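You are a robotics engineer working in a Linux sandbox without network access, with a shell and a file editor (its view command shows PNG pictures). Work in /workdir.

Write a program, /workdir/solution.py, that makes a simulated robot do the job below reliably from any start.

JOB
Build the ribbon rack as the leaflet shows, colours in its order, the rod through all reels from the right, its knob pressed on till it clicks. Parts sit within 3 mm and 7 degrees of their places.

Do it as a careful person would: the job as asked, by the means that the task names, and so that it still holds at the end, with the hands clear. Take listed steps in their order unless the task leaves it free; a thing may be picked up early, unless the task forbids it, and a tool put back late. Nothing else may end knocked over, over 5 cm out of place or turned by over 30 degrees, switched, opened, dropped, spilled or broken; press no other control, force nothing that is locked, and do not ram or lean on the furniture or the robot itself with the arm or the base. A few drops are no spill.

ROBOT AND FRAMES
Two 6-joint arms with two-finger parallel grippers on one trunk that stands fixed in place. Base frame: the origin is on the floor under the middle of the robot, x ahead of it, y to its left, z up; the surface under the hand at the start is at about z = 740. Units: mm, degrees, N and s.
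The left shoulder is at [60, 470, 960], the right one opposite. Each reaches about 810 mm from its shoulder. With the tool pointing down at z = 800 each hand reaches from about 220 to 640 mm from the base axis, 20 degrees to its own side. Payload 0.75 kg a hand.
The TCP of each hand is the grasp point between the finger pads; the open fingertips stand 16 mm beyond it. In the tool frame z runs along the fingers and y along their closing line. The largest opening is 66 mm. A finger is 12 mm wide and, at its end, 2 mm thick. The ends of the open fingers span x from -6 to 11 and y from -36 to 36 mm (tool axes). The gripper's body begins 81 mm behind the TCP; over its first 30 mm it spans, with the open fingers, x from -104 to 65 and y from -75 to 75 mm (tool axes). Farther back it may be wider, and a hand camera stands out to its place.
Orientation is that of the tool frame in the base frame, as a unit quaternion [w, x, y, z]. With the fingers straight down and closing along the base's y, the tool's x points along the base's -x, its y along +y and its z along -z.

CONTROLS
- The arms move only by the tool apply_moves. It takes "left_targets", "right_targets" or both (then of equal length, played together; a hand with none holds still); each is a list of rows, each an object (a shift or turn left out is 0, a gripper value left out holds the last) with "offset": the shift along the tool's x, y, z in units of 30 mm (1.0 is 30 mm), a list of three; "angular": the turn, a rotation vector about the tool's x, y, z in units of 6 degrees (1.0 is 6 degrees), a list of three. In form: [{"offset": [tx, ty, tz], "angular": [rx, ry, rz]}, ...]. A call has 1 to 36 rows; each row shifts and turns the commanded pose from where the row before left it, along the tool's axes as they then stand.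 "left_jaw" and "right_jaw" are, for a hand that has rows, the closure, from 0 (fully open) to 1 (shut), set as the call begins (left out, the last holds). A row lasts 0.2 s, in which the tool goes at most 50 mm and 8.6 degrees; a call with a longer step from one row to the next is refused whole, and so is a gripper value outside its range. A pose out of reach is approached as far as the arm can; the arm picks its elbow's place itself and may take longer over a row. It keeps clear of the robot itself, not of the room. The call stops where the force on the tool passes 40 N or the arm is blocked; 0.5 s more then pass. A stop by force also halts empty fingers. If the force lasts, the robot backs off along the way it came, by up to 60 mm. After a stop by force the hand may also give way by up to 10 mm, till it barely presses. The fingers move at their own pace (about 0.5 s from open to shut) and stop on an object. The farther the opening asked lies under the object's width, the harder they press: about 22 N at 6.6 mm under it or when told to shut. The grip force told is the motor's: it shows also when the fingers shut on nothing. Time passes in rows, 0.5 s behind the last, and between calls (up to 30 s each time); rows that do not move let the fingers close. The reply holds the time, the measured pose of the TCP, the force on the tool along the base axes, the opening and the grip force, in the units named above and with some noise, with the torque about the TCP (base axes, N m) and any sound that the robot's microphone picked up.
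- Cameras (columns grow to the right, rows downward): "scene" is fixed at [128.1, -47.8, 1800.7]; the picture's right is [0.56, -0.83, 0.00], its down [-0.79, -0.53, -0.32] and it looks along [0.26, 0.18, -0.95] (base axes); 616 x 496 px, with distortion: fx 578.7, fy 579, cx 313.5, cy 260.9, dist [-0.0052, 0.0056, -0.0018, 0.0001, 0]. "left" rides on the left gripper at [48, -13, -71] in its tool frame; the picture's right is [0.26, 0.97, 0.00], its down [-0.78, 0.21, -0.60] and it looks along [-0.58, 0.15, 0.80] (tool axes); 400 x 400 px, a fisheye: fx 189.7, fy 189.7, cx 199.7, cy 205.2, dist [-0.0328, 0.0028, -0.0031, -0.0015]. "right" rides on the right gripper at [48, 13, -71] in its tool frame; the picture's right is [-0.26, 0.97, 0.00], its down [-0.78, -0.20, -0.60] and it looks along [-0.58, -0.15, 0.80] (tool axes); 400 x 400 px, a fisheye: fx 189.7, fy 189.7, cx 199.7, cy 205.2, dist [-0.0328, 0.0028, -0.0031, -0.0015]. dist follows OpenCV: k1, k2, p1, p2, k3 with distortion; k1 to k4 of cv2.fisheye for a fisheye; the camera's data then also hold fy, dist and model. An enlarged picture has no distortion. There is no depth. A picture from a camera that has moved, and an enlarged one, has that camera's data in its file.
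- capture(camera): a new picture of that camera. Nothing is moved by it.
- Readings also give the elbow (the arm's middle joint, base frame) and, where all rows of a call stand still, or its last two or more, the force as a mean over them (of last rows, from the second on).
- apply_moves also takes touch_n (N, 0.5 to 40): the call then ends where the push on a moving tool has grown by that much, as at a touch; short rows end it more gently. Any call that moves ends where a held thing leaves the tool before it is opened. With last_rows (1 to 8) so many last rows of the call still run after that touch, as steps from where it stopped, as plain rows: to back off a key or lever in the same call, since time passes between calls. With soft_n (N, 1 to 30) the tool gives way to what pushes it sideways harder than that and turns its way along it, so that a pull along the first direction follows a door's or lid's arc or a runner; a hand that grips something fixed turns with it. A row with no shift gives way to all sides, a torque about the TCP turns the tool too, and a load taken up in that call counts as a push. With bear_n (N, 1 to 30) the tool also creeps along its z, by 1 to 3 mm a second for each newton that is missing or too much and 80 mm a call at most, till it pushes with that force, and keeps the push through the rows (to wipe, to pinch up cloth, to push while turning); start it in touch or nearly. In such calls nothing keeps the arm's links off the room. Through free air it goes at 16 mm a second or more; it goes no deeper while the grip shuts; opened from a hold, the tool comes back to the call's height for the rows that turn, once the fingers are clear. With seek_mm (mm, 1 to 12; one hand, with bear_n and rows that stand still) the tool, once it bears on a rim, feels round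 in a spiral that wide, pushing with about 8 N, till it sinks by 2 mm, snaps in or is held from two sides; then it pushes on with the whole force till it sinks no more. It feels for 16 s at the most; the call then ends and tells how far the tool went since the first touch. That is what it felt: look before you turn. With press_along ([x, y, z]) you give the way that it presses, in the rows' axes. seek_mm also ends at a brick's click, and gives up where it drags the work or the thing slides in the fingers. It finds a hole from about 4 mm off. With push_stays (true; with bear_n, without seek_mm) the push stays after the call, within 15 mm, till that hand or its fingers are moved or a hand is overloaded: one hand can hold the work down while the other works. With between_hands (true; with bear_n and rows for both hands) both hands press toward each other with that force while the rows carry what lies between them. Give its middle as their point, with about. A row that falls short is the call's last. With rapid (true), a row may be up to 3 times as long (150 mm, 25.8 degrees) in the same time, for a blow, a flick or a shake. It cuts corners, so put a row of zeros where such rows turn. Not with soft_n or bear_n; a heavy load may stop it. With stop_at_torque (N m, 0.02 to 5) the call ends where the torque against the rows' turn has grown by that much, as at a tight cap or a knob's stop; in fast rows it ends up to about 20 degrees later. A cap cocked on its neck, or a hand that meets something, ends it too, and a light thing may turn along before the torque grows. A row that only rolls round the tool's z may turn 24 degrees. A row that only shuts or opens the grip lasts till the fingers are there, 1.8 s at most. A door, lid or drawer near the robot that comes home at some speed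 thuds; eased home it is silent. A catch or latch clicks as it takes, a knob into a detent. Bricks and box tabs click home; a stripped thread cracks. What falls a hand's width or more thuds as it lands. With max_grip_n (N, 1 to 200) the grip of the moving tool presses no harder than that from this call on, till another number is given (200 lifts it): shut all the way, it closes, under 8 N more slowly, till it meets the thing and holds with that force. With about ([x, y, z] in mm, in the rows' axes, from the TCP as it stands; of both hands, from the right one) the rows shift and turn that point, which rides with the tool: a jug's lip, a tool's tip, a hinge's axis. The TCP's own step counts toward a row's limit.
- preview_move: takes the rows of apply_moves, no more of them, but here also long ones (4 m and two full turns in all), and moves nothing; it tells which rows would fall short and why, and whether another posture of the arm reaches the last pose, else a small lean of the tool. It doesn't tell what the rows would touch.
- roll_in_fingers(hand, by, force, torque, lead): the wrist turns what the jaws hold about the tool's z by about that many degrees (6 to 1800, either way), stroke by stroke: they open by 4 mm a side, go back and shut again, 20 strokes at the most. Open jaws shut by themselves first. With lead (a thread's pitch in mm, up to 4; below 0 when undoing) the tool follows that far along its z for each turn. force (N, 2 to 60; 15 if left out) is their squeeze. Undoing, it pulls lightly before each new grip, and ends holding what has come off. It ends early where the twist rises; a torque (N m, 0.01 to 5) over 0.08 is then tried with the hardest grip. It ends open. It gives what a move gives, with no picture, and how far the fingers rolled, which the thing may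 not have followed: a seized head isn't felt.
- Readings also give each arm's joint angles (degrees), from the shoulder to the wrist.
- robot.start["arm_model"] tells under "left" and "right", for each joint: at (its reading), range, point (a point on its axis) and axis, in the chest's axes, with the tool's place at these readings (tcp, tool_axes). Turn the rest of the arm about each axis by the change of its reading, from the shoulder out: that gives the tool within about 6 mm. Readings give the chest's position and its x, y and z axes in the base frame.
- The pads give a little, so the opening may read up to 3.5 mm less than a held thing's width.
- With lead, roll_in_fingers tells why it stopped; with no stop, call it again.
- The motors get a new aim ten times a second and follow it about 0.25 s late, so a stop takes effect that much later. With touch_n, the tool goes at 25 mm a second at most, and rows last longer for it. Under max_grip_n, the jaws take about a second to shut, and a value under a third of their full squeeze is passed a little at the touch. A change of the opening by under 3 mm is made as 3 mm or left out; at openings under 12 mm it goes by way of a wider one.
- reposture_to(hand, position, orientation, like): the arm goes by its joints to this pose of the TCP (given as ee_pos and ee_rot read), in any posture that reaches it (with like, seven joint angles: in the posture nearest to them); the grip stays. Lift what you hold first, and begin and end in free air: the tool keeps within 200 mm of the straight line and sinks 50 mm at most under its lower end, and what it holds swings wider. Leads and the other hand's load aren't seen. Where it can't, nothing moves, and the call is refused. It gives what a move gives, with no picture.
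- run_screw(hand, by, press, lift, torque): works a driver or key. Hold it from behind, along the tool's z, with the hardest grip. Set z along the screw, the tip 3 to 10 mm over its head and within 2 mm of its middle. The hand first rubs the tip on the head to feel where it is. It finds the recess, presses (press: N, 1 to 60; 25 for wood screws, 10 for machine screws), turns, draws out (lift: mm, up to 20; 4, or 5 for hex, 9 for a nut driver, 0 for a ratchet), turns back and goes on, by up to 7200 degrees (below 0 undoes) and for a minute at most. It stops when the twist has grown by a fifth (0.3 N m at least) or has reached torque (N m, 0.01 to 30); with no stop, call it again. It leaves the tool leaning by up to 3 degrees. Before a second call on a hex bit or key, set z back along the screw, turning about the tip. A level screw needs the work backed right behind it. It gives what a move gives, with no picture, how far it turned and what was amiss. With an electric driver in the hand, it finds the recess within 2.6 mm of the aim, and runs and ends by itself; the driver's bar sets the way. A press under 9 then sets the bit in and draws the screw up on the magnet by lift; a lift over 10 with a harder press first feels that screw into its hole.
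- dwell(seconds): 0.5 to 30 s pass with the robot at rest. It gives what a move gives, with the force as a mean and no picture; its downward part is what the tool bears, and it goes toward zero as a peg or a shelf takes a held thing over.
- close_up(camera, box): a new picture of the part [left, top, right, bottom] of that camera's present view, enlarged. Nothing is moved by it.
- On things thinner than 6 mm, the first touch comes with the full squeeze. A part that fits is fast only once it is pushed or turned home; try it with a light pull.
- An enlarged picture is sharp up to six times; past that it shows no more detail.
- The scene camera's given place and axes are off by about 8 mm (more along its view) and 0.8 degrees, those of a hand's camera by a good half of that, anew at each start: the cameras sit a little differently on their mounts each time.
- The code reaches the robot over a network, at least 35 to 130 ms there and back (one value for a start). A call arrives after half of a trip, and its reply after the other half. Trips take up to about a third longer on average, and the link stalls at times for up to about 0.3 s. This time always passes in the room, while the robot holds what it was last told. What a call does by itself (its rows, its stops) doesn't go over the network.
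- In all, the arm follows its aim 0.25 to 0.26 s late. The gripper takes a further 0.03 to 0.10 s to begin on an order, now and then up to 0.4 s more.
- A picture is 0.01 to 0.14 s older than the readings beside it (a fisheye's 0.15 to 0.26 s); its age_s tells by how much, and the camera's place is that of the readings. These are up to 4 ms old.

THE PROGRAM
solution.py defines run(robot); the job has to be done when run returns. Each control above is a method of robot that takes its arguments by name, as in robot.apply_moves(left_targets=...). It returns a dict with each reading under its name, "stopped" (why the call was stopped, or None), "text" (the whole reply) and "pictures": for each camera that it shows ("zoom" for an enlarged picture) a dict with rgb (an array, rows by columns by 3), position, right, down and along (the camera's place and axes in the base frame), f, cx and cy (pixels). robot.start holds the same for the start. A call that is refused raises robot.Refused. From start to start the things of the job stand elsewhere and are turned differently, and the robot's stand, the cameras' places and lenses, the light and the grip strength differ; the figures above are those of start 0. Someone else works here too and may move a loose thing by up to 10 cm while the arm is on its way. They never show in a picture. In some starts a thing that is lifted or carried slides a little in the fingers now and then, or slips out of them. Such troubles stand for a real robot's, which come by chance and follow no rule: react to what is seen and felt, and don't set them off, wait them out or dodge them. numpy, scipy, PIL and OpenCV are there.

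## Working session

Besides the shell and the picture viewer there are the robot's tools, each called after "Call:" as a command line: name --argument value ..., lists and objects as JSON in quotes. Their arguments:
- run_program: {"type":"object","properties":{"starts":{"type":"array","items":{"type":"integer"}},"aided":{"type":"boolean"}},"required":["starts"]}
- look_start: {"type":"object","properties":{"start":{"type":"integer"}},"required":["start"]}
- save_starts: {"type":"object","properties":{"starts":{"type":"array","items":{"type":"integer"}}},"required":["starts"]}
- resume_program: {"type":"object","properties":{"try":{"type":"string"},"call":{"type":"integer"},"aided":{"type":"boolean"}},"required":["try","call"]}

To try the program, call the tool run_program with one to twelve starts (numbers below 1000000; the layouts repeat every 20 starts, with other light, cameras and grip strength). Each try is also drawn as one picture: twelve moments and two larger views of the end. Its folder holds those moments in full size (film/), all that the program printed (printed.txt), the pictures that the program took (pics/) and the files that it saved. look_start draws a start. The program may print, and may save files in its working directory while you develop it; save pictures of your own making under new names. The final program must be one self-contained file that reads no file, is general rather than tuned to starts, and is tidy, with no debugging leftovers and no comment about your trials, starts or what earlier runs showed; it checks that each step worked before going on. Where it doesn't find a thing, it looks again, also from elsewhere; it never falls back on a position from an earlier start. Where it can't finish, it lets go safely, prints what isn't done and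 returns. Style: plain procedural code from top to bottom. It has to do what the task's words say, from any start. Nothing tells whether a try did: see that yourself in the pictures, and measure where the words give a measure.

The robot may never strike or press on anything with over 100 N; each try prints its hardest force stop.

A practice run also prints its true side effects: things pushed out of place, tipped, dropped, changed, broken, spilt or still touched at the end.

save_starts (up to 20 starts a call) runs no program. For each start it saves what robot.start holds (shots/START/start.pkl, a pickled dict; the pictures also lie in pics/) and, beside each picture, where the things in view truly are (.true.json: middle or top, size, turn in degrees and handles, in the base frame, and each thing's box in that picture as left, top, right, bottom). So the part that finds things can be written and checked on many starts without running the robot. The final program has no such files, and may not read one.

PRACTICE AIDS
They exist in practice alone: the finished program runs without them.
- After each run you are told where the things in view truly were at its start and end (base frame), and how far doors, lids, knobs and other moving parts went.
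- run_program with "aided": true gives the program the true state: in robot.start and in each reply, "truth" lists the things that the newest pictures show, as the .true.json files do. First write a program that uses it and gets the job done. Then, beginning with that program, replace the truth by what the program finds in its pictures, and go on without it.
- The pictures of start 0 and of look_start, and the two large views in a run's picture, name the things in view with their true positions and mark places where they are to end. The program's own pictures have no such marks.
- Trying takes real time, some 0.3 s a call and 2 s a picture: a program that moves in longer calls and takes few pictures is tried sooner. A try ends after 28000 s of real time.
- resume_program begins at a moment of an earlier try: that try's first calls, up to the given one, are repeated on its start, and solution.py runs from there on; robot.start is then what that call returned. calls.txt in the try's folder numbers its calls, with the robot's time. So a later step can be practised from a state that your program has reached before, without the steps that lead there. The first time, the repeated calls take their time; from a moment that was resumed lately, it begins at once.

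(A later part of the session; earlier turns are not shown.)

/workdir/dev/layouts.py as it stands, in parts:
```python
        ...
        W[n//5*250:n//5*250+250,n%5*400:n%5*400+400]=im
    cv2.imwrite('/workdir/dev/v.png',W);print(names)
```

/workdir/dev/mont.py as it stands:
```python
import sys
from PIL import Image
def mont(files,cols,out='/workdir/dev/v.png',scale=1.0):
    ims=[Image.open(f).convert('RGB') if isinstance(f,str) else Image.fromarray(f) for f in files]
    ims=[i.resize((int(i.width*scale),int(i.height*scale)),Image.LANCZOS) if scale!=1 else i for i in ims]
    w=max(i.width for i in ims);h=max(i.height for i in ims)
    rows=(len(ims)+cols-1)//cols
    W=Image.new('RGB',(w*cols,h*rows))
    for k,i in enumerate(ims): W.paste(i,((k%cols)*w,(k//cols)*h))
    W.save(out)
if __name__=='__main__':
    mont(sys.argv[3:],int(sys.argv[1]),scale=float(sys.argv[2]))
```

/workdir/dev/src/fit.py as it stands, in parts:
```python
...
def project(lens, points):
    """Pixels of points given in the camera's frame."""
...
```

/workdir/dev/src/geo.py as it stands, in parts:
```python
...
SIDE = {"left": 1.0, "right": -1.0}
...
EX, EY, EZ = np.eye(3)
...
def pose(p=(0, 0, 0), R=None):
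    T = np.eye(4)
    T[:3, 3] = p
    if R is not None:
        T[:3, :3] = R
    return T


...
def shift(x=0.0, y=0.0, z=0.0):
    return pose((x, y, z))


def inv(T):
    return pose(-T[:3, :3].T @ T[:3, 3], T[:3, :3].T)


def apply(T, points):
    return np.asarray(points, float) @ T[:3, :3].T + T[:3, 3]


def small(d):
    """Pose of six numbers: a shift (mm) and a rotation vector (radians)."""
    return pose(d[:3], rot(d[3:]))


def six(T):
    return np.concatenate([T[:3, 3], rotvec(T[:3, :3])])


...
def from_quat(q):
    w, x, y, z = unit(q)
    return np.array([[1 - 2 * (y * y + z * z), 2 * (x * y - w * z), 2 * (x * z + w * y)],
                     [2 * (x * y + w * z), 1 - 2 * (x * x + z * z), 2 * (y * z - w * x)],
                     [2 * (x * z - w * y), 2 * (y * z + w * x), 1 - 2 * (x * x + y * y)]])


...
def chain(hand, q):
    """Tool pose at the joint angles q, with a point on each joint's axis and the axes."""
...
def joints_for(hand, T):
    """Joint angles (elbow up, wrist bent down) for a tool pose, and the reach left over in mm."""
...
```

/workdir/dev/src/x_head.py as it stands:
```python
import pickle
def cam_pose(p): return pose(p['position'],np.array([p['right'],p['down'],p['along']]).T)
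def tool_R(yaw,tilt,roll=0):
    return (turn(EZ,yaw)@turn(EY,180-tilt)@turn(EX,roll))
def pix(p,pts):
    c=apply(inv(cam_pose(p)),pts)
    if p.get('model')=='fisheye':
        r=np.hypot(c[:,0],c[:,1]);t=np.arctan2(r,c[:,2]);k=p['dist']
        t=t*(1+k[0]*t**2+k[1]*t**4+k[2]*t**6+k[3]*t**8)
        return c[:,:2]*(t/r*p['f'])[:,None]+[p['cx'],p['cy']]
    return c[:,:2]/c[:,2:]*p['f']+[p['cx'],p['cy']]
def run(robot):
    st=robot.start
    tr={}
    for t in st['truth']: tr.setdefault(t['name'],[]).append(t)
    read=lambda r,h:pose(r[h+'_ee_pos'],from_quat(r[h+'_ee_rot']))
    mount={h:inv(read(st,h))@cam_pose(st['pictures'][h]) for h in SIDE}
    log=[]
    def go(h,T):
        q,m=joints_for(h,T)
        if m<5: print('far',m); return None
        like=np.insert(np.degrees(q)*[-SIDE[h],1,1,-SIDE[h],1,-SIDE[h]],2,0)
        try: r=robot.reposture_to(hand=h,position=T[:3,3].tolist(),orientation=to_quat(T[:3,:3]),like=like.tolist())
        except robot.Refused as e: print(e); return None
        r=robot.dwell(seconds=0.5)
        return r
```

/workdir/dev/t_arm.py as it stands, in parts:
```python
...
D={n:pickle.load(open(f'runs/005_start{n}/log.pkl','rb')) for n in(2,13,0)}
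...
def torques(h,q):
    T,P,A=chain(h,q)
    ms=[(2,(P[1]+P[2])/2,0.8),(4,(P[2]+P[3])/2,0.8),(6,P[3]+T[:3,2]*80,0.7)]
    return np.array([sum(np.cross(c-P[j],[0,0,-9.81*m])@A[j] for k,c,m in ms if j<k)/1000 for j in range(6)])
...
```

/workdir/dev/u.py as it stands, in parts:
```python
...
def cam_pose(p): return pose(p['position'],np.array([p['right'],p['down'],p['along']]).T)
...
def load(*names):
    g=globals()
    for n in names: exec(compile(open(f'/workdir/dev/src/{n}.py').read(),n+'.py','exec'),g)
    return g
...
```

```bash
cd /workdir && cat > dev/t.py <<'EOF'
from t_arm import *
for n in (2,13,0):
  for h in SIDE:
    L=[l for l in D[n]['log'] if l['hand']==h]
    Q=np.array([joints_for(h,pose(l['r'][h+'_ee_pos'],from_quat(l['r'][h+'_ee_rot'])))[0] for l in L])
    C=np.array([joints_for(h,l['cmd'])[0] for l in L])
    lag=np.degrees(C-Q)[1:]; sg=np.sign(np.diff(C,axis=0)); tau=np.array([torques(h,q) for q in Q])[1:]
    o=[]
    for j in range(6):
        A=np.c_[sg[:,j],tau[:,j] if 0<j<5 else np.ones(len(lag))]
        x=np.linalg.lstsq(A,lag[:,j],rcond=None)[0]; o.append('%.2f %.3f (%.2f)'%(*x,np.std(lag[:,j]-A@x)))
    print(n,h[0],' | '.join(o))
print(np.c_[lag,sg][:10])
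EOF
python3 dev/t.py
python3 - <<'EOF'
head=open('/workdir/dev/src/x_head.py').read()
body='''
    h='left'
    cmd=[None]
    def rows_to(path):
        rows=[]
        for T in path:
            d=six(inv(cmd[0])@T); rows.append({'offset':(d[:3]/30).tolist(),'angular':(np.degrees(d[3:])/6).tolist()}); cmd[0]=cmd[0]@small(d)
        return rows
    def play(path,**k):
        r=robot.apply_moves(left_targets=rows_to(path),**k); return r
    def rec(tag,r,goal=None):
        T=read(r,h); G=cmd[0] if goal is None else goal
        print(tag,'t',r['time'],'dp',np.round(T[:3,3]-G[:3,3],1),'dq',np.round(np.degrees(joints_for(h,T)[0]-joints_for(h,G)[0]),2),r[h+'_force'],r['stopped'])
    go('right',shift(250,-450,1000)@tool_R(0,0))
    G=shift(330,0,830)@tool_R(0,25)
    r=go(h,shift(0,0,50)@G); cmd[0]=shift(0,0,50)@G; rec('repost',r)
    up=lambda z,T=None:shift(0,0,z)@(G if T is None else T)
    for n in (1,2,5):
        for k in range(3):
            r=play([up(10)]+[up(10-10*(i+1)/n) for i in range(n)]); rec('down%d'%n,r)
    q0=joints_for(h,G)[0]
    for sgn in (1,-1):
      for n in (1,3):
        for k in range(3):
            dq=np.radians([.8*sgn,-1.5,0.8,1.5*sgn,1.5,1.5*sgn])
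            r=play([chain(h,q0+dq*s)[0] for s in [1,1]+[1-(i+1)/n for i in range(n)]]); rec('joint%d %d'%(sgn,n),r)
    for amp,dec,n,rep in ((1,.75,10,1),(1,.7,7,2),(1,.85,18,1)):
        for k in range(3):
            dq=np.radians([.8,1.2,1.2,2,2,2])*amp
            r=play([chain(h,q0+dq*(-dec)**i)[0] for i in range(n) for _ in range(rep)]+[G]); rec('dither %s'%((dec,n,rep),),r)
    r=play([up(-10),up(-20),up(-30),up(-40)]);rec('d40',r)
    print(robot.preview_move(left_targets=[{'offset':[0,0,0]}]))
    print(robot.preview_move(left_targets=[{'offset':[0,-10,0]}])['text'])
    r=play([up(-40-5*i) for i in range(1,11)],touch_n=5,left_jaw=1);rec('touch',r);print(r['text'][:600])
    Tt=read(r,h); cmd[0]=Tt
    r=robot.dwell(seconds=1);rec('dw',r)
    r=play([shift(0,0,10*i)@Tt for i in range(1,4)]);rec('up30',r)
    r=play([shift(0,0,30-3*i)@Tt for i in range(1,11)]);rec('down30',r)
    for i in range(1,9):
        r=play([shift(0,0,-2*i)@Tt]*3);rec('push%d'%(2*i),r)
    r=play([shift(0,0,10*i)@Tt for i in range(0,3)]);rec('up20',r)
    r=play([shift(0,0,20-5*i)@Tt for i in range(1,4)]);rec('dn5',r)
    r=play([cmd[0]]*3,bear_n=5,press_along=(Tt[:3,:3].T@-EZ).tolist());rec('bear',r);print(r['text'][:400])
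    r=play([shift(0,0,10*i)@cmd[0] for i in range(1,4)]);rec('up30',r)
    pics=[]
    r=play([shift(0,0,20*i)@cmd[0] for i in range(1,4)]);rec('up60',r)
    for jaw in (0,.3,.6,.85,1):
        r=play([cmd[0]]*3,left_jaw=jaw); print(jaw,r['left_grip_width'],r['left_grip_force'])
        pics.append((r,robot.close_up(camera=h,box=[110,110,290,290])['pictures']['zoom'],robot.capture(camera=h)['pictures'][h]))
    pickle.dump(pics,open('log.pkl','wb'))
'''
open('/workdir/dev/src/x3.py','w').write(head+body)
EOF
cat dev/src/geo.py dev/src/x3.py > solution.py
```

```text
2 l 0.03 0.012 (0.13) | 0.74 -0.161 (0.15) | 0.35 -0.140 (0.15) | 0.20 -0.809 (0.27) | 0.14 -0.014 (0.15) | 0.26 0.127 (0.29)
2 r 0.06 0.018 (0.10) | 0.75 -0.162 (0.13) | 0.42 -0.142 (0.14) | 0.23 -0.625 (0.19) | 0.28 -0.379 (0.17) | 0.20 -0.008 (0.24)
13 l 0.05 0.010 (0.12) | 0.62 -0.162 (0.15) | 0.43 -0.138 (0.12) | 0.13 -1.343 (0.13) | 0.13 -0.226 (0.17) | 0.14 0.046 (0.22)
13 r -0.01 -0.005 (0.12) | 0.75 -0.165 (0.32) | 0.43 -0.148 (0.23) | 0.11 -0.582 (0.18) | 0.20 -0.272 (0.21) | 0.14 -0.002 (0.23)
0 l 0.08 -0.018 (0.11) | 0.74 -0.156 (0.11) | 0.37 -0.147 (0.13) | 0.10 -0.929 (0.15) | 0.18 -0.588 (0.16) | 0.09 -0.002 (0.18)
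0 r 0.03 0.002 (0.10) | 0.76 -0.167 (0.14) | 0.43 -0.127 (0.22) | 0.16 -0.793 (0.27) | 0.22 -0.886 (0.21) | 0.10 -0.011 (0.26)
[[-0.19 -1.99 -0.24  0.67 -0.1  -0.76 -1.   -1.    1.    1.   -1.   -1.  ]
 [-0.12 -0.14 -1.39 -0.15  0.7   0.02  1.    1.   -1.   -1.    1.    1.  ]
 [-0.14 -1.81  0.19  0.48 -0.58 -0.31 -1.   -1.    1.    1.   -1.   -1.  ]
 [ 0.01 -0.49 -0.78  0.22  0.13 -0.37 -1.    1.   -1.    1.    1.   -1.  ]
 [ 0.14 -1.79 -0.07 -0.09 -0.17 -0.07  1.   -1.    1.   -1.   -1.   -1.  ]
 [-0.04 -0.33  0.06 -0.56 -0.5   0.46 -1.    1.    1.   -1.   -1.    1.  ]
 [-0.2  -1.62  0.08  0.42 -0.55 -0.59  1.   -1.    1.   -1.   -1.    1.  ]
 [ 0.11 -0.56 -0.38 -0.25 -0.26 -0.12  1.    1.   -1.    1.    1.   -1.  ]
 [-0.   -1.27  0.31 -0.74 -0.36  0.45 -1.   -1.    1.   -1.   -1.    1.  ]
 [-0.11 -0.15 -0.85 -0.5   0.2  -0.08 -1.    1.   -1.   -1.    1.   -1.  ]]
```

Call:
run_program --starts '[3]' --aided true

```text
start 3: the program crashed; ended at 34 s after 26 calls; force stops 0; side effects: none; picture: runs/006_start3/film.png
truly, at the start (base frame, mm): ribbon rack base middle [501.0, 16.0, 752.0], turned -12.0 degrees; rack end middle [477.0, 382.0, 784.0], turned -73.0 degrees; rack divider middle [489.0, 344.0, 783.0], turned -73.0 degrees; rack divider middle [500.0, 306.0, 783.0], turned -73.0 degrees; rack divider middle [512.0, 267.0, 783.0], turned -73.0 degrees; rack divider middle [523.0, 229.0, 783.0], turned -73.0 degrees; rack end middle [535.0, 191.0, 784.0], turned -73.0 degrees; red satin reel middle [316.0, 304.0, 778.0], turned 89.0 degrees; yellow satin reel middle [318.0, 466.0, 778.0], turned 89.0 degrees; green satin reel middle [315.0, 250.0, 778.0], turned 89.0 degrees; blue satin reel middle [317.0, 412.0, 778.0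], turned 89.0 degrees; purple satin reel middle [316.0, 358.0, 778.0], turned 89.0 degrees; reel rod middle [328.0, -239.0, 760.0], turned -7.0 degrees; guide bar middle [443.0, -246.0, 746.0], turned -74.0 degrees; rod knob middle [259.0, 106.0, 750.0], turned 84.0 degrees; rod rest middle [297.0, -249.0, 751.0], turned -96.0 degrees
truly, at the end (base frame, mm): ribbon rack base middle [501.0, 16.0, 752.0], turned -12.0 degrees; rack end middle [477.0, 382.0, 784.0], turned -73.0 degrees; rack divider middle [489.0, 344.0, 783.0], turned -73.0 degrees; rack divider middle [500.0, 306.0, 783.0], turned -73.0 degrees; rack divider middle [512.0, 267.0, 783.0], turned -73.0 degrees; rack divider middle [523.0, 229.0, 783.0], turned -73.0 degrees; rack end middle [535.0, 191.0, 784.0], turned -73.0 degrees; red satin reel middle [316.0, 304.0, 778.0], turned 89.0 degrees; yellow satin reel middle [318.0, 466.0, 778.0], turned 89.0 degrees; green satin reel middle [315.0, 250.0, 778.0], turned 89.0 degrees; blue satin reel middle [317.0, 412.0, 778.0], turned 89.0 degrees; purple satin reel middle [316.0, 358.0, 778.0], turned 89.0 degrees; reel rod middle [328.0, -239.0, 760.0], turned -7.0 degrees; guide bar middle [443.0, -246.0, 746.0], turned -74.0 degrees; rod knob middle [259.0, 106.0, 750.0], turned 84.0 degrees; rod rest middle [297.0, -249.0, 751.0], turned -96.0 degrees
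1 -4.3] dq [-0.02  0.24  0.31 -0.33  0.34  0.23] [-0.7, 0.8, 1.3] None
down2 t 10.8 dp [-2.2  3.1 -5. ] dq [-0.06  0.36  0.23 -0.3   0.42  0.19] [-0.6, 1.1, 1.8] None
down2 t 11.9 dp [-2.1  2.9 -5. ] dq [-0.04  0.34  0.28 -0.31  0.29  0.18] [-0.2, -0.7, 0.7] None
down5 t 13.7 dp [-2.1  3.3 -5.8] dq [-0.04  0.41  0.31 -0.26  0.3   0.13] [-0.6, 2.3, 0.8] None
down5 t 15.4 dp [-2.   2.9 -6. ] dq [-0.04  0.51  0.18 -0.27  0.34  0.15] [0.1, 0.5, 1.6] None
down5 t 17.2 dp [-2.1  3.3 -6.1] dq [-0.03  0.58  0.02 -0.4   0.65  0.31] [-1.3, 2.2, 0.9] None
joint1 1 t 18.4 dp [-0.9  6.  -6.8] dq [ 0.09  0.59  0.21 -0.13  0.94  0.44] [-0.9, 3.5, 0.6] None
joint1 1 t 19.6 dp [-1.6  6.7 -8.8] dq [ 0.09  0.61  0.56 -0.15  0.6   0.41] [-1.3, 3.3, 0.4] None
joint1 1 t 20.7 dp [-0.9  8.2 -9.1] dq [0.18 0.45 0.98 0.07 0.35 0.16] [0.2, 2.9, 0.2] None
joint1 3 t 22.3 dp [-1.1  7.4 -8.8] dq [0.16 0.39 1.02 0.03 0.13 0.24] [-0.3, 2.9, 1.5] None
joint1 3 t 23.9 dp [-1.4  7.7 -8. ] dq [ 0.16  0.35  0.88 -0.13  0.47  0.66] [-1.1, 3.6, 0.1] None
joint1 3 t 25.5 dp [-2.4  6.3 -7.5] dq [-0.03  0.42  0.68 -0.06  0.58 -0.22] [-0.9, 3.4, 0.2] None
joint-1 1 t 26.8 dp [-3.5  3.4 -6.3] dq [-0.16  0.44  0.33 -0.35  0.46 -0.03] [-0.4, 0.5, 0.5] None
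joint-1 1 t 27.9 dp [-3.5  4.7 -7.6] dq [-0.13  0.43  0.64 -0.25  0.32 -0.26] [-0.9, 2.3, 0.9] None
joint-1 1 t 29.1 dp [-3.5  5.1 -7.9] dq [-0.06  0.37  0.77 -0.39  0.2   0.08] [-1.6, 3.1, 1.0] None
joint-1 3 t 30.7 dp [-3.4  4.6 -7.6] dq [-0.11  0.39  0.72 -0.25  0.17 -0.28] [-0.9, 2.8, 1.0] None
joint-1 3 t 32.2 dp [-3.7  4.3 -7.7] dq [-0.15  0.61  0.28 -0.43  0.68  0.17] [-1.3, 2.4, 1.7] None
joint-1 3 t 33.8 dp [-3.3  3.5 -6.7] dq [-0.18  0.69 -0.06 -0.38  0.95 -0.02] [-1.6, 1.6, 1.4] None
Traceback (most recent call last):
  File "solution.py", line 174, in run
    r=play([chain(h,q0+dq*(-dec)**i)[0] for i in range(n) for _ in range(rep)]+[G]); rec('dither %s'%((dec,n,rep),),r)
  File "solution.py", line 154, in play
    r=robot.apply_moves(left_targets=rows_to(path),**k); return r
Refused: row 2 steps farther than a row can; nothing moved
```

```bash
cd /workdir && head -n 48 runs/006_start3/printed.txt | cut -c1-330
```

```text
repost t 5.5 dp [-3.5  4.5 -8.2] dq [-0.1   0.38  0.77 -0.33  0.28  0.22] [-1.6, 3.9, -0.2] None
down1 t 6.5 dp [-2.1  2.2 -3.1] dq [-0.07  0.13  0.3  -0.26  0.23  0.15] [0.4, -0.6, 1.2] None
down1 t 7.5 dp [-2.2  2.3 -3.5] dq [-0.1   0.23  0.2  -0.24  0.38  0.03] [0.4, -0.3, 1.6] None
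down1 t 8.4 dp [-2.2  2.8 -3.7] dq [-0.09  0.21  0.27 -0.21  0.41  0.13] [-0.5, 0.0, 0.7] None
down2 t 9.6 dp [-2.   3.1 -4.3] dq [-0.02  0.24  0.31 -0.33  0.34  0.23] [-0.7, 0.8, 1.3] None
down2 t 10.8 dp [-2.2  3.1 -5. ] dq [-0.06  0.36  0.23 -0.3   0.42  0.19] [-0.6, 1.1, 1.8] None
down2 t 11.9 dp [-2.1  2.9 -5. ] dq [-0.04  0.34  0.28 -0.31  0.29  0.18] [-0.2, -0.7, 0.7] None
down5 t 13.7 dp [-2.1  3.3 -5.8] dq [-0.04  0.41  0.31 -0.26  0.3   0.13] [-0.6, 2.3, 0.8] None
down5 t 15.4 dp [-2.   2.9 -6. ] dq [-0.04  0.51  0.18 -0.27  0.34  0.15] [0.1, 0.5, 1.6] None
down5 t 17.2 dp [-2.1  3.3 -6.1] dq [-0.03  0.58  0.02 -0.4   0.65  0.31] [-1.3, 2.2, 0.9] None
joint1 1 t 18.4 dp [-0.9  6.  -6.8] dq [ 0.09  0.59  0.21 -0.13  0.94  0.44] [-0.9, 3.5, 0.6] None
joint1 1 t 19.6 dp [-1.6  6.7 -8.8] dq [ 0.09  0.61  0.56 -0.15  0.6   0.41] [-1.3, 3.3, 0.4] None
joint1 1 t 20.7 dp [-0.9  8.2 -9.1] dq [0.18 0.45 0.98 0.07 0.35 0.16] [0.2, 2.9, 0.2] None
joint1 3 t 22.3 dp [-1.1  7.4 -8.8] dq [0.16 0.39 1.02 0.03 0.13 0.24] [-0.3, 2.9, 1.5] None
joint1 3 t 23.9 dp [-1.4  7.7 -8. ] dq [ 0.16  0.35  0.88 -0.13  0.47  0.66] [-1.1, 3.6, 0.1] None
joint1 3 t 25.5 dp [-2.4  6.3 -7.5] dq [-0.03  0.42  0.68 -0.06  0.58 -0.22] [-0.9, 3.4, 0.2] None
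joint-1 1 t 26.8 dp [-3.5  3.4 -6.3] dq [-0.16  0.44  0.33 -0.35  0.46 -0.03] [-0.4, 0.5, 0.5] None
joint-1 1 t 27.9 dp [-3.5  4.7 -7.6] dq [-0.13  0.43  0.64 -0.25  0.32 -0.26] [-0.9, 2.3, 0.9] None
joint-1 1 t 29.1 dp [-3.5  5.1 -7.9] dq [-0.06  0.37  0.77 -0.39  0.2   0.08] [-1.6, 3.1, 1.0] None
joint-1 3 t 30.7 dp [-3.4  4.6 -7.6] dq [-0.11  0.39  0.72 -0.25  0.17 -0.28] [-0.9, 2.8, 1.0] None
joint-1 3 t 32.2 dp [-3.7  4.3 -7.7] dq [-0.15  0.61  0.28 -0.43  0.68  0.17] [-1.3, 2.4, 1.7] None
joint-1 3 t 33.8 dp [-3.3  3.5 -6.7] dq [-0.18  0.69 -0.06 -0.38  0.95 -0.02] [-1.6, 1.6, 1.4] None
Traceback (most recent call last):
  File "solution.py", line 174, in run
    r=play([chain(h,q0+dq*(-dec)**i)[0] for i in range(n) for _ in range(rep)]+[G]); rec('dither %s'%((dec,n,rep),),r)
  File "solution.py", line 154, in play
    r=robot.apply_moves(left_targets=rows_to(path),**k); return r
Refused: row 2 steps farther than a row can; nothing moved
```

```bash
cd /workdir && python3 - <<'EOF'
s=open('/workdir/dev/src/x3.py').read()
a=s.index("    for n in (1,2,5):"); b=s.index("    r=play([up(-10),up(-20)")
s=s[:a]+'''    q0=joints_for(h,G)[0]
    steps=[]
    def st_(tag,q,n=1):
        qa=joints_for(h,cmd[0])[0]
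        r=play([chain(h,qa+(q-qa)*(i+1)/n)[0] for i in range(n)]); steps.append((tag,q,joints_for(h,read(r,h))[0],r['time'],r[h+'_force'],r[h+'_wrist_torque']))
    for size,cnt,n in ((.05,24,1),(.15,12,1),(.3,8,3)):
        q=q0.copy()
        for sg in (1,-1,1):
            for k in range(cnt):
                q=q+np.radians(size)*sg*np.array([.6,-1.6,1.2,1,1,1]); st_(size,q,n)
    pickle.dump(steps,open('steps.pkl','wb'))
    r=play([up(20),up(10),up(0)])
'''+s[b:]
s=s.replace(";print(r['text'][:600])",";print(r['text'][:200])").replace("print(r['text'][:400])","print(r['text'][:200])")
open('/workdir/dev/src/x3.py','w').write(s)
EOF
cat dev/src/geo.py dev/src/x3.py > solution.py
```

```text
(no output)
```

Call:
run_program --starts '[3]' --aided true

```text
start 3: the program ran to its end; ended at 150 s after 172 calls; force stops 0; side effects: none; picture: runs/007_start3/film.png
truly, at the start (base frame, mm): ribbon rack base middle [501.0, 16.0, 752.0], turned -12.0 degrees; rack end middle [477.0, 382.0, 784.0], turned -73.0 degrees; rack divider middle [489.0, 344.0, 783.0], turned -73.0 degrees; rack divider middle [500.0, 306.0, 783.0], turned -73.0 degrees; rack divider middle [512.0, 267.0, 783.0], turned -73.0 degrees; rack divider middle [523.0, 229.0, 783.0], turned -73.0 degrees; rack end middle [535.0, 191.0, 784.0], turned -73.0 degrees; red satin reel middle [316.0, 304.0, 778.0], turned 89.0 degrees; yellow satin reel middle [318.0, 466.0, 778.0], turned 89.0 degrees; green satin reel middle [315.0, 250.0, 778.0], turned 89.0 degrees; blue satin reel middle [317.0, 412.0, 778.0], turned 89.0 degrees; purple satin reel middle [316.0, 358.0, 778.0], turned 89.0 degrees; reel rod middle [328.0, -239.0, 760.0], turned -7.0 degrees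; guide bar middle [443.0, -246.0, 746.0], turned -74.0 degrees; rod knob middle [259.0, 106.0, 750.0], turned 84.0 degrees; rod rest middle [297.0, -249.0, 751.0], turned -96.0 degrees
truly, at the end (base frame, mm): ribbon rack base middle [501.0, 16.0, 752.0], turned -12.0 degrees; rack end middle [477.0, 382.0, 784.0], turned -73.0 degrees; rack divider middle [489.0, 344.0, 783.0], turned -73.0 degrees; rack divider middle [500.0, 306.0, 783.0], turned -73.0 degrees; rack divider middle [512.0, 267.0, 783.0], turned -73.0 degrees; rack divider middle [523.0, 229.0, 783.0], turned -73.0 degrees; rack end middle [535.0, 191.0, 784.0], turned -73.0 degrees; red satin reel middle [316.0, 304.0, 778.0], turned 89.0 degrees; yellow satin reel middle [318.0, 466.0, 778.0], turned 89.0 degrees; green satin reel middle [315.0, 250.0, 778.0], turned 89.0 degrees; blue satin reel middle [317.0, 412.0, 778.0], turned 89.0 degrees; purple satin reel middle [316.0, 358.0, 778.0], turned 89.0 degrees; reel rod middle [328.0, -239.0, 760.0], turned -7.0 degrees; guide bar middle [443.0, -246.0, 746.0], turned -74.0 degrees; rod knob middle [259.0, 106.0, 750.0], turned 84.0 degrees; rod rest middle [297.0, -249.0, 751.0], turned -96.0 degrees
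foot_top_z': [740.0, 762.0]}], 'pictures': {}}
left hand would fall short: row 1 (row 1: joint 2 at its end (1 is at the shoulder); short by 201.0 mm and 0.0 degrees; no clear posture reaches the last pose from here)
touch t 121.6 dp [-2.   1.8 17.9] dq [-0.08 -2.31  0.44 -1.4   2.16  1.83] [0.0, 0.4, 1.5] stopped in row 8 (left hand): the force on the tool changed by as much as was asked; the commanded pose now lies on the row's line, as far along as the tool got
time: 121.6
left_ee_pos: [328.0, 1.8, 757.9]
left_ee_rot: [0.213, 0.001, 0.977, 0.005]
left_force: [0.0, 0.4, 1.5]
left_wrist_torque: [-0.1, -0.05, -0.04]
left_grip_width: 0.0
left_grip_force: 26.3
le
dw t 123.2 dp [-0.2  0.1  0. ] dq [ 0.03 -0.06  0.08 -0.14 -0.09 -0.14] [0.2, 2.0, -0.7] None
up30 t 124.4 dp [ -1.6   2.9 -10.9] dq [ 0.02  1.16 -0.02 -0.22 -0.11  0.14] [1.2, -2.5, -1.8] None
down30 t 126.9 dp [-0.6 -0.2  4.3] dq [ 0.04 -0.48 -0.13 -0.74  0.57  0.53] [-0.8, 3.5, 2.1] None
push2 t 128.1 dp [-0.6 -0.2  4.8] dq [ 0.01 -0.61  0.06 -0.54  0.41  0.33] [-1.1, 2.4, 1.7] None
push4 t 129.3 dp [-0.2 -0.7  5.4] dq [ 0.05 -0.65 -0.01 -0.6   0.37  0.42] [-0.8, 2.4, 0.9] None
push6 t 130.4 dp [-0.3 -0.3  6. ] dq [ 0.04 -0.73  0.02 -0.62  0.53  0.47] [-2.8, 3.2, 3.9] None
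push8 t 131.6 dp [ 0.  -0.6  7.9] dq [ 0.04 -0.96  0.09 -0.55  0.55  0.46] [-2.9, 4.7, 6.5] None
push10 t 132.8 dp [ 0.  -0.7  9.9] dq [-0.02 -1.14  0.05 -0.5   0.86  0.61] [-4.2, 8.1, 10.9] None
push12 t 133.9 dp [ 0.  -0.7 11.9] dq [-0.05 -1.41  0.16 -0.43  0.97  0.7 ] [-5.2, 9.2, 12.1] None
push14 t 135.1 dp [ 0.1 -0.8 13.9] dq [-0.1  -1.58  0.08 -0.39  1.31  0.76] [-8.4, 11.6, 18.0] None
push16 t 136.2 dp [ 0.1 -0.9 16. ] dq [-0.08 -1.91  0.28 -0.46  1.26  1.07] [-9.4, 15.6, 21.9] None
up20 t 137.4 dp [ -0.6   2.5 -10.5] dq [ 0.07  1.28 -0.32 -0.15  0.04  0.1 ] [0.8, -2.0, -2.2] None
dn5 t 138.6 dp [ 0.2 -1.   5. ] dq [ 0.08 -0.52 -0.17 -0.6   0.37  0.57] [0.5, 0.9, 1.4] None
bear t 139.7 dp [ 0.3 -0.1 -3.8] dq [ 0.11  0.47 -0.16 -0.16 -0.34 -0.28] [-0.8, 3.2, 1.3] None
time: 139.7
left_ee_pos: [328.3, 1.7, 759.1]
left_ee_rot: [0.211, -0.002, 0.977, 0.004]
left_force: [-0.8, 3.2, 1.3]
left_mean force: [-0.97, 1.56, 1.43]
left_wrist_torque: [0.08, 0.05, 0.03]
left_gri
up30 t 140.9 dp [ -0.6   2.8 -18.9] dq [ 0.12  2.14 -0.17  0.09 -0.85 -0.4 ] [0.4, -1.4, -2.8] None
up60 t 142.1 dp [ -0.9   4.3 -20.2] dq [ 0.15  1.79  0.74  0.09 -1.04 -0.4 ] [-0.3, 0.4, -2.5] None
0 65.8 0.1
0.3 45.9 0.0
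0.6 26.9 0.1
0.85 9.8 0.1
1 0.0 25.3
```

```bash
cd /workdir && head -n 22 runs/007_start3/printed.txt | cut -c1-400; python3 -c "import matplotlib" ; cat > dev/t.py <<'EOF'
from u import *
S=pickle.load(open('runs/007_start3/steps.pkl','rb'))
C=np.degrees([s[1] for s in S]);Q=np.degrees([s[2] for s in S])
im=np.full((900,1400,3),255,np.uint8)
for j in range(6):
    c=C[:,j]-C[0,j];q=Q[:,j]-C[0,j]; lo=min(c.min(),q.min());hi=max(c.max(),q.max())
    P=lambda i,v:(int(30+i*10),int(j*150+145-(v-lo)/(hi-lo)*140))
    cv2.putText(im,'j%d range %.1f'%(j,hi-lo),(30,j*150+15),0,.5,(0,0,0))
    for i in range(len(c)):
        cv2.circle(im,P(i,c[i]),2,(0,0,255),-1);cv2.circle(im,P(i,q[i]),2,(255,0,0),-1)
Image.fromarray(im).save('dev/v.png')
EOF
python3 dev/t.py
```

```text
repost t 5.5 dp [-3.5  4.  -8.1] dq [-0.06  0.39  0.7  -0.5   0.21  0.45] [-1.6, 3.9, -0.2] None
d40 t 119.3 dp [-1.6  0.9 -3.4] dq [ 0.01  0.27  0.05 -0.51 -0.03  0.24] [0.0, -1.1, 0.6] None
{'stopped': None, 'text': 'every row is in reach', 'every row is in reach': '', 'truth': [{'name': 'ribbon rack base', 'centre': [501.0, 16.0, 752.0], 'size': [200.0, 116.0, 24.0], 'yaw': -12.0, 'tilt': 0, 'foot_top_z': [740.0, 764.0]}, {'name': 'rack end', 'centre': [477.0, 382.0, 784.0], 'size': [9.0, 92.0, 76.0], 'yaw': -73.0, 'tilt': 0, 'foot_top_z': [746.0, 822.0]}, {'name': 'rack divider', '
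left hand would fall short: row 1 (row 1: joint 2 at its end (1 is at the shoulder); short by 201.0 mm and 0.0 degrees; no clear posture reaches the last pose from here)
touch t 121.6 dp [-2.   1.8 17.9] dq [-0.08 -2.31  0.44 -1.4   2.16  1.83] [0.0, 0.4, 1.5] stopped in row 8 (left hand): the force on the tool changed by as much as was asked; the commanded pose now lies on the row's line, as far along as the tool got
time: 121.6
left_ee_pos: [328.0, 1.8, 757.9]
left_ee_rot: [0.213, 0.001, 0.977, 0.005]
left_force: [0.0, 0.4, 1.5]
left_wrist_torque: [-0.1, -0.05, -0.04]
left_grip_width: 0.0
left_grip_force: 26.3
le
dw t 123.2 dp [-0.2  0.1  0. ] dq [ 0.03 -0.06  0.08 -0.14 -0.09 -0.14] [0.2, 2.0, -0.7] None
up30 t 124.4 dp [ -1.6   2.9 -10.9] dq [ 0.02  1.16 -0.02 -0.22 -0.11  0.14] [1.2, -2.5, -1.8] None
down30 t 126.9 dp [-0.6 -0.2  4.3] dq [ 0.04 -0.48 -0.13 -0.74  0.57  0.53] [-0.8, 3.5, 2.1] None
push2 t 128.1 dp [-0.6 -0.2  4.8] dq [ 0.01 -0.61  0.06 -0.54  0.41  0.33] [-1.1, 2.4, 1.7] None
push4 t 129.3 dp [-0.2 -0.7  5.4] dq [ 0.05 -0.65 -0.01 -0.6   0.37  0.42] [-0.8, 2.4, 0.9] None
push6 t 130.4 dp [-0.3 -0.3  6. ] dq [ 0.04 -0.73  0.02 -0.62  0.53  0.47] [-2.8, 3.2, 3.9] None
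push8 t 131.6 dp [ 0.  -0.6  7.9] dq [ 0.04 -0.96  0.09 -0.55  0.55  0.46] [-2.9, 4.7, 6.5] None
push10 t 132.8 dp [ 0.  -0.7  9.9] dq [-0.02 -1.14  0.05 -0.5   0.86  0.61] [-4.2, 8.1, 10.9] None
push12 t 133.9 dp [ 0.  -0.7 11.9] dq [-0.05 -1.41  0.16 -0.43  0.97  0.7 ] [-5.2, 9.2, 12.1] NoneTraceback (most recent call last):
  File "<string>", line 1, in <module>
    import matplotlib
ModuleNotFoundError: No module named 'matplotlib'
```

View /workdir/dev/v.png

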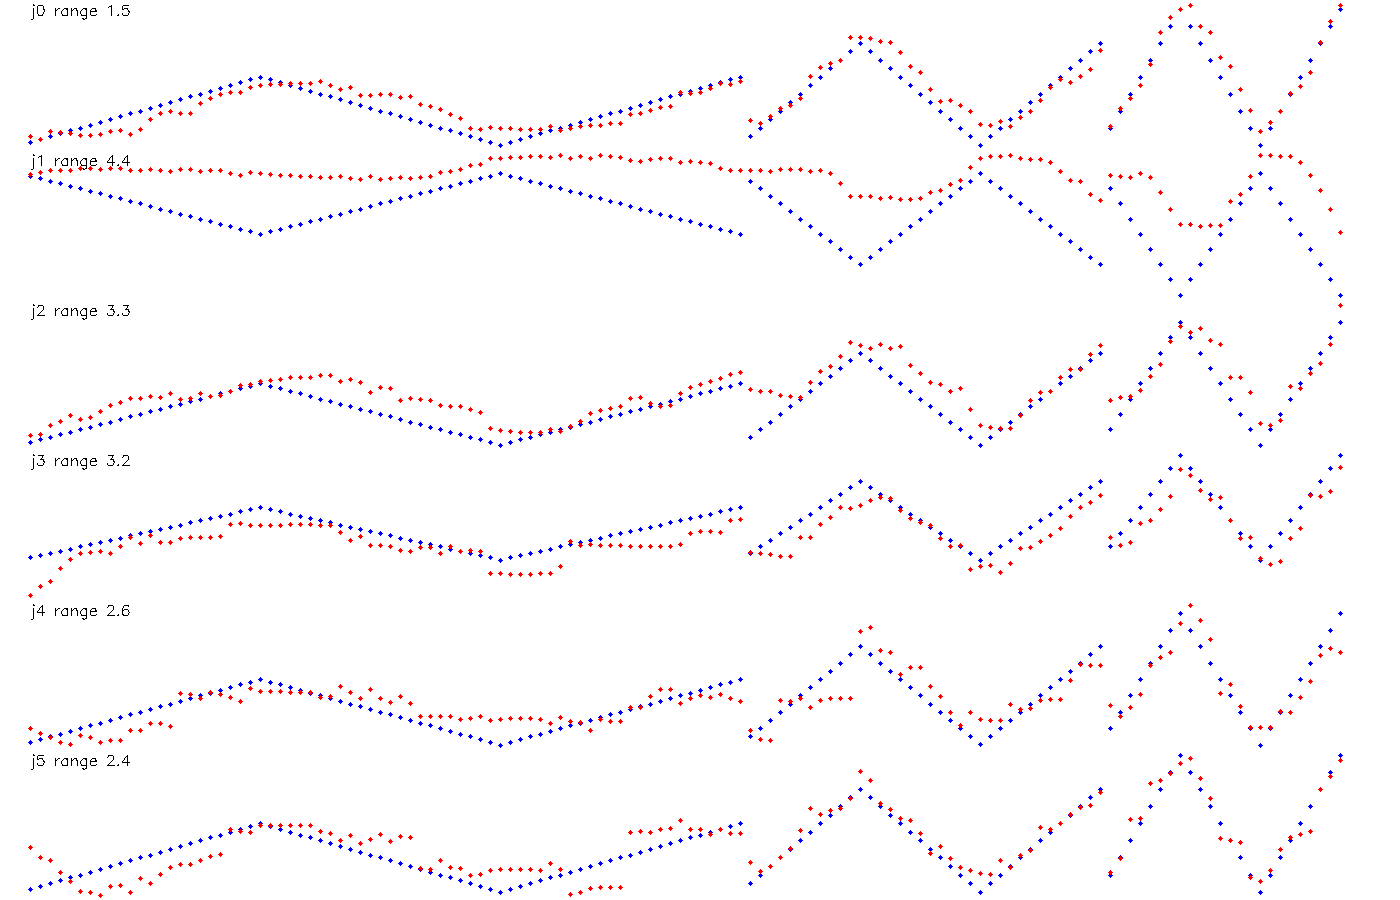

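```bash
cd /workdir
cat > dev/t.py <<'EOF'
from u import *
P=pickle.load(open('runs/007_start3/log.pkl','rb'))
g=lambda a:(255*(a/255.)**.55).astype(np.uint8)
mont([g(P[i][1]['rgb']) for i in (0,2,3,4)]+[g(P[i][2]['rgb']) for i in (0,2,3,4)],4,scale=1.1)
EOF
python3 dev/t.py
```

```text
(no output)
```

View /workdir/dev/v.png

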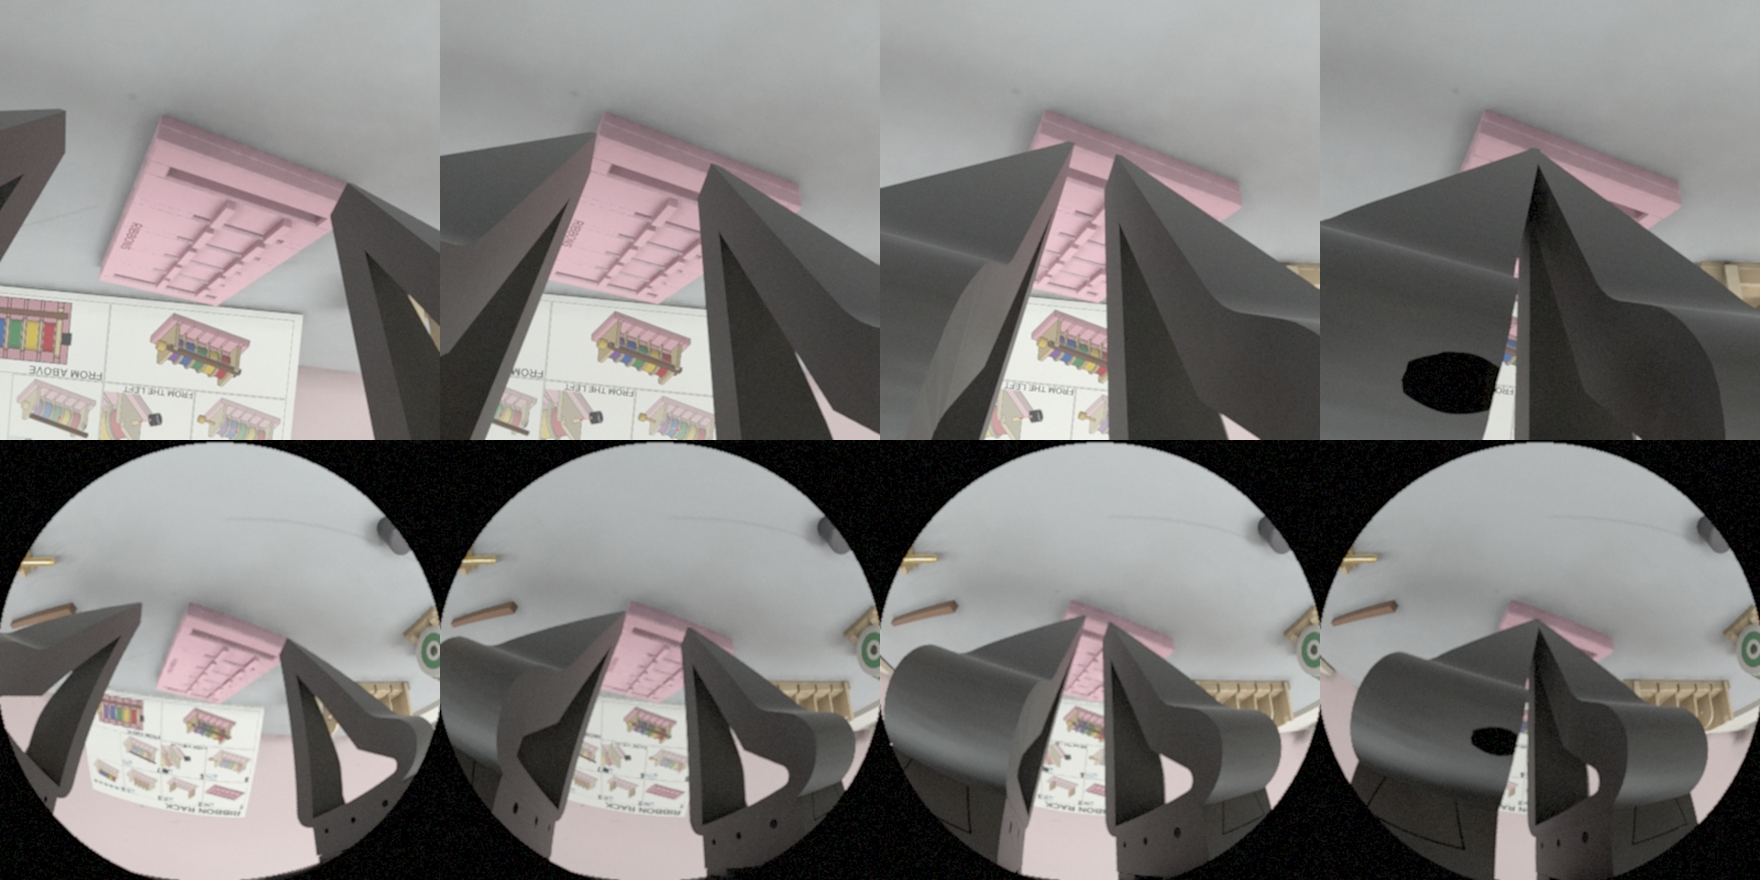

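```bash
cd /workdir && cat > dev/t.py <<'EOF'
from u import *
from scipy.optimize import least_squares
P=pickle.load(open('runs/007_start3/log.pkl','rb'))
P=[P[i] for i in (0,2,3,4)]
r=P[0][0]; M=inv(pose(r['left_ee_pos'],from_quat(r['left_ee_rot'])))@cam_pose(P[0][1])
W=[p[0]['left_grip_width'] for p in P]
obs={'A':[(1,0,-1,65,111),(1,1,-1,155,133),(1,2,-1,193,144),(1,0,1,348,184),(1,1,1,272,165),(1,2,1,236,155)],
'B':[(1,0,-1,65,153),(1,1,-1,149,168),(1,0,1,332,215),(1,1,1,259,199),(1,2,1,226,187)],
'apex':[(1,0,1,367,251),(1,1,1,279,233),(1,2,1,240,224),(1,0,-1,24,173),(1,1,-1,129,198)],
'crook':[(1,2,1,350,308),(1,3,1,290,297),(1,2,-1,128,263),(1,3,-1,198,276)],
'root':[(2,0,1,300,382),(2,1,1,256,384),(2,2,1,232,386),(2,3,1,213,387),(2,0,-1,68,353),(2,1,-1,120,368),(2,2,-1,147,372)],
'crookout':[(2,1,-1,53,207),(2,2,-1,80,211),(2,3,-1,118,216),(2,1,1,373,267),(2,2,1,340,263),(2,3,1,318,263)],
'bulgein':[(2,1,1,376,305),(2,2,1,342,310),(2,3,1,307,310),(2,1,-1,58,300),(2,2,-1,130,305)],
'bulgeout':[(2,1,1,415,305),(2,2,1,400,308),(2,3,1,387,312),(2,2,-1,8,265),(2,3,-1,31,280)],
}
for k,o in obs.items():
    def F(x): return np.concatenate([project(P[i][c],apply(inv(M),[[x[0],s*(x[1]+W[i]/2),x[2]]]))[0]-(np.array([u,v])+.5)/1.1+.5 for c,i,s,u,v in o])
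    x=least_squares(F,[5,0,0]).x
    print(k,x,np.abs(F(x)).max())
print(six(M))
EOF
python3 dev/t.py
```

```text
A [ 6.11  4.67 28.18] 20.59925783442339
B [-6.39  5.22 30.11] 18.26227123530297
apex [-2.19  7.37  6.84] 22.01714214256766
crook [ 15.4    8.56 -35.01] 16.752702967091693
root [-37.17  13.54 -57.57] 13.560811762403063
crookout [ 16.58  33.52 -32.82] 16.581365477951408
bulgein [ 22.31  14.41 -56.71] 17.810656215257303
bulgeout [ 25.41  34.53 -59.53] 7.387105767162922
[ 48.95 -12.79 -71.43  -0.54  -0.42   1.26]
```

```bash
cd /workdir && python3 - <<'EOF'
s=open('dev/t.py').read()
s=s[:s.index('for k,o in obs')]+'''
def F(x):
    Mx=M@small(x[:6]*[1,1,1,.01745,.01745,.01745]); out=[x[3:6]/.3,x[:3]/5,[(x[8]-16)*5,(x[6]+x[9])*5]]
    for j,(k,o) in enumerate(obs.items()):
        y=x[6+3*j:9+3*j]
        out+= [(project(P[i][c],apply(inv(Mx),[[y[0],s*(y[1]+W[i]/2),y[2]]]))[0]-(np.array([u,v])+.5)/1.1+.5)*(1 if j<5 else .2) for c,i,s,u,v in o]
    return np.concatenate(out)
x=least_squares(F,np.r_[np.zeros(6),np.tile([5,0,0],len(obs))],loss='soft_l1').x
print(x[:6],(M@small(x[:6]*[1,1,1,.01745,.01745,.01745]))[:3,3]-M[:3,3]);print(dict(zip(obs,x[6:].reshape(-1,3))));print(F(x)[8:60])
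'''
open('dev/t.py','w').write(s)
EOF
python3 dev/t.py
```

```text
[ 2.55  4.32 11.31  0.04 -0.42 -0.08] [-9.22  5.09  6.5 ]
{'A': array([ 4.73,  0.3 , 16.  ]), 'B': array([-4.73,  0.28, 16.02]), 'apex': array([-1.06,  1.82, -2.66]), 'crook': array([ 19.01,   4.3 , -42.41]), 'root': array([-29.24,   8.16, -54.04]), 'crookout': array([ 18.3 ,  20.18, -39.32]), 'bulgein': array([ 23.16,   6.64, -55.23]), 'bulgeout': array([ 23.19,  22.8 , -56.75])}
[ 0.45  1.27  0.17  1.55 -0.25  0.04  0.57 -1.07  0.11 -1.1   0.83  0.03 -0.18 -0.88  0.03  3.38 -0.21 -0.51  0.22 -1.38 -0.05  2.46 -0.36 -0.    0.38 -1.21
 -0.89 -1.17 -1.25  1.57 -0.3   0.22 -0.23 -1.06  5.68 -0.62  6.98  1.58 -1.47  0.61  0.23 -1.21 -3.19  1.3  -3.72 -0.3   0.03 -1.72 -0.79 -3.88 -0.46  0.74]
```

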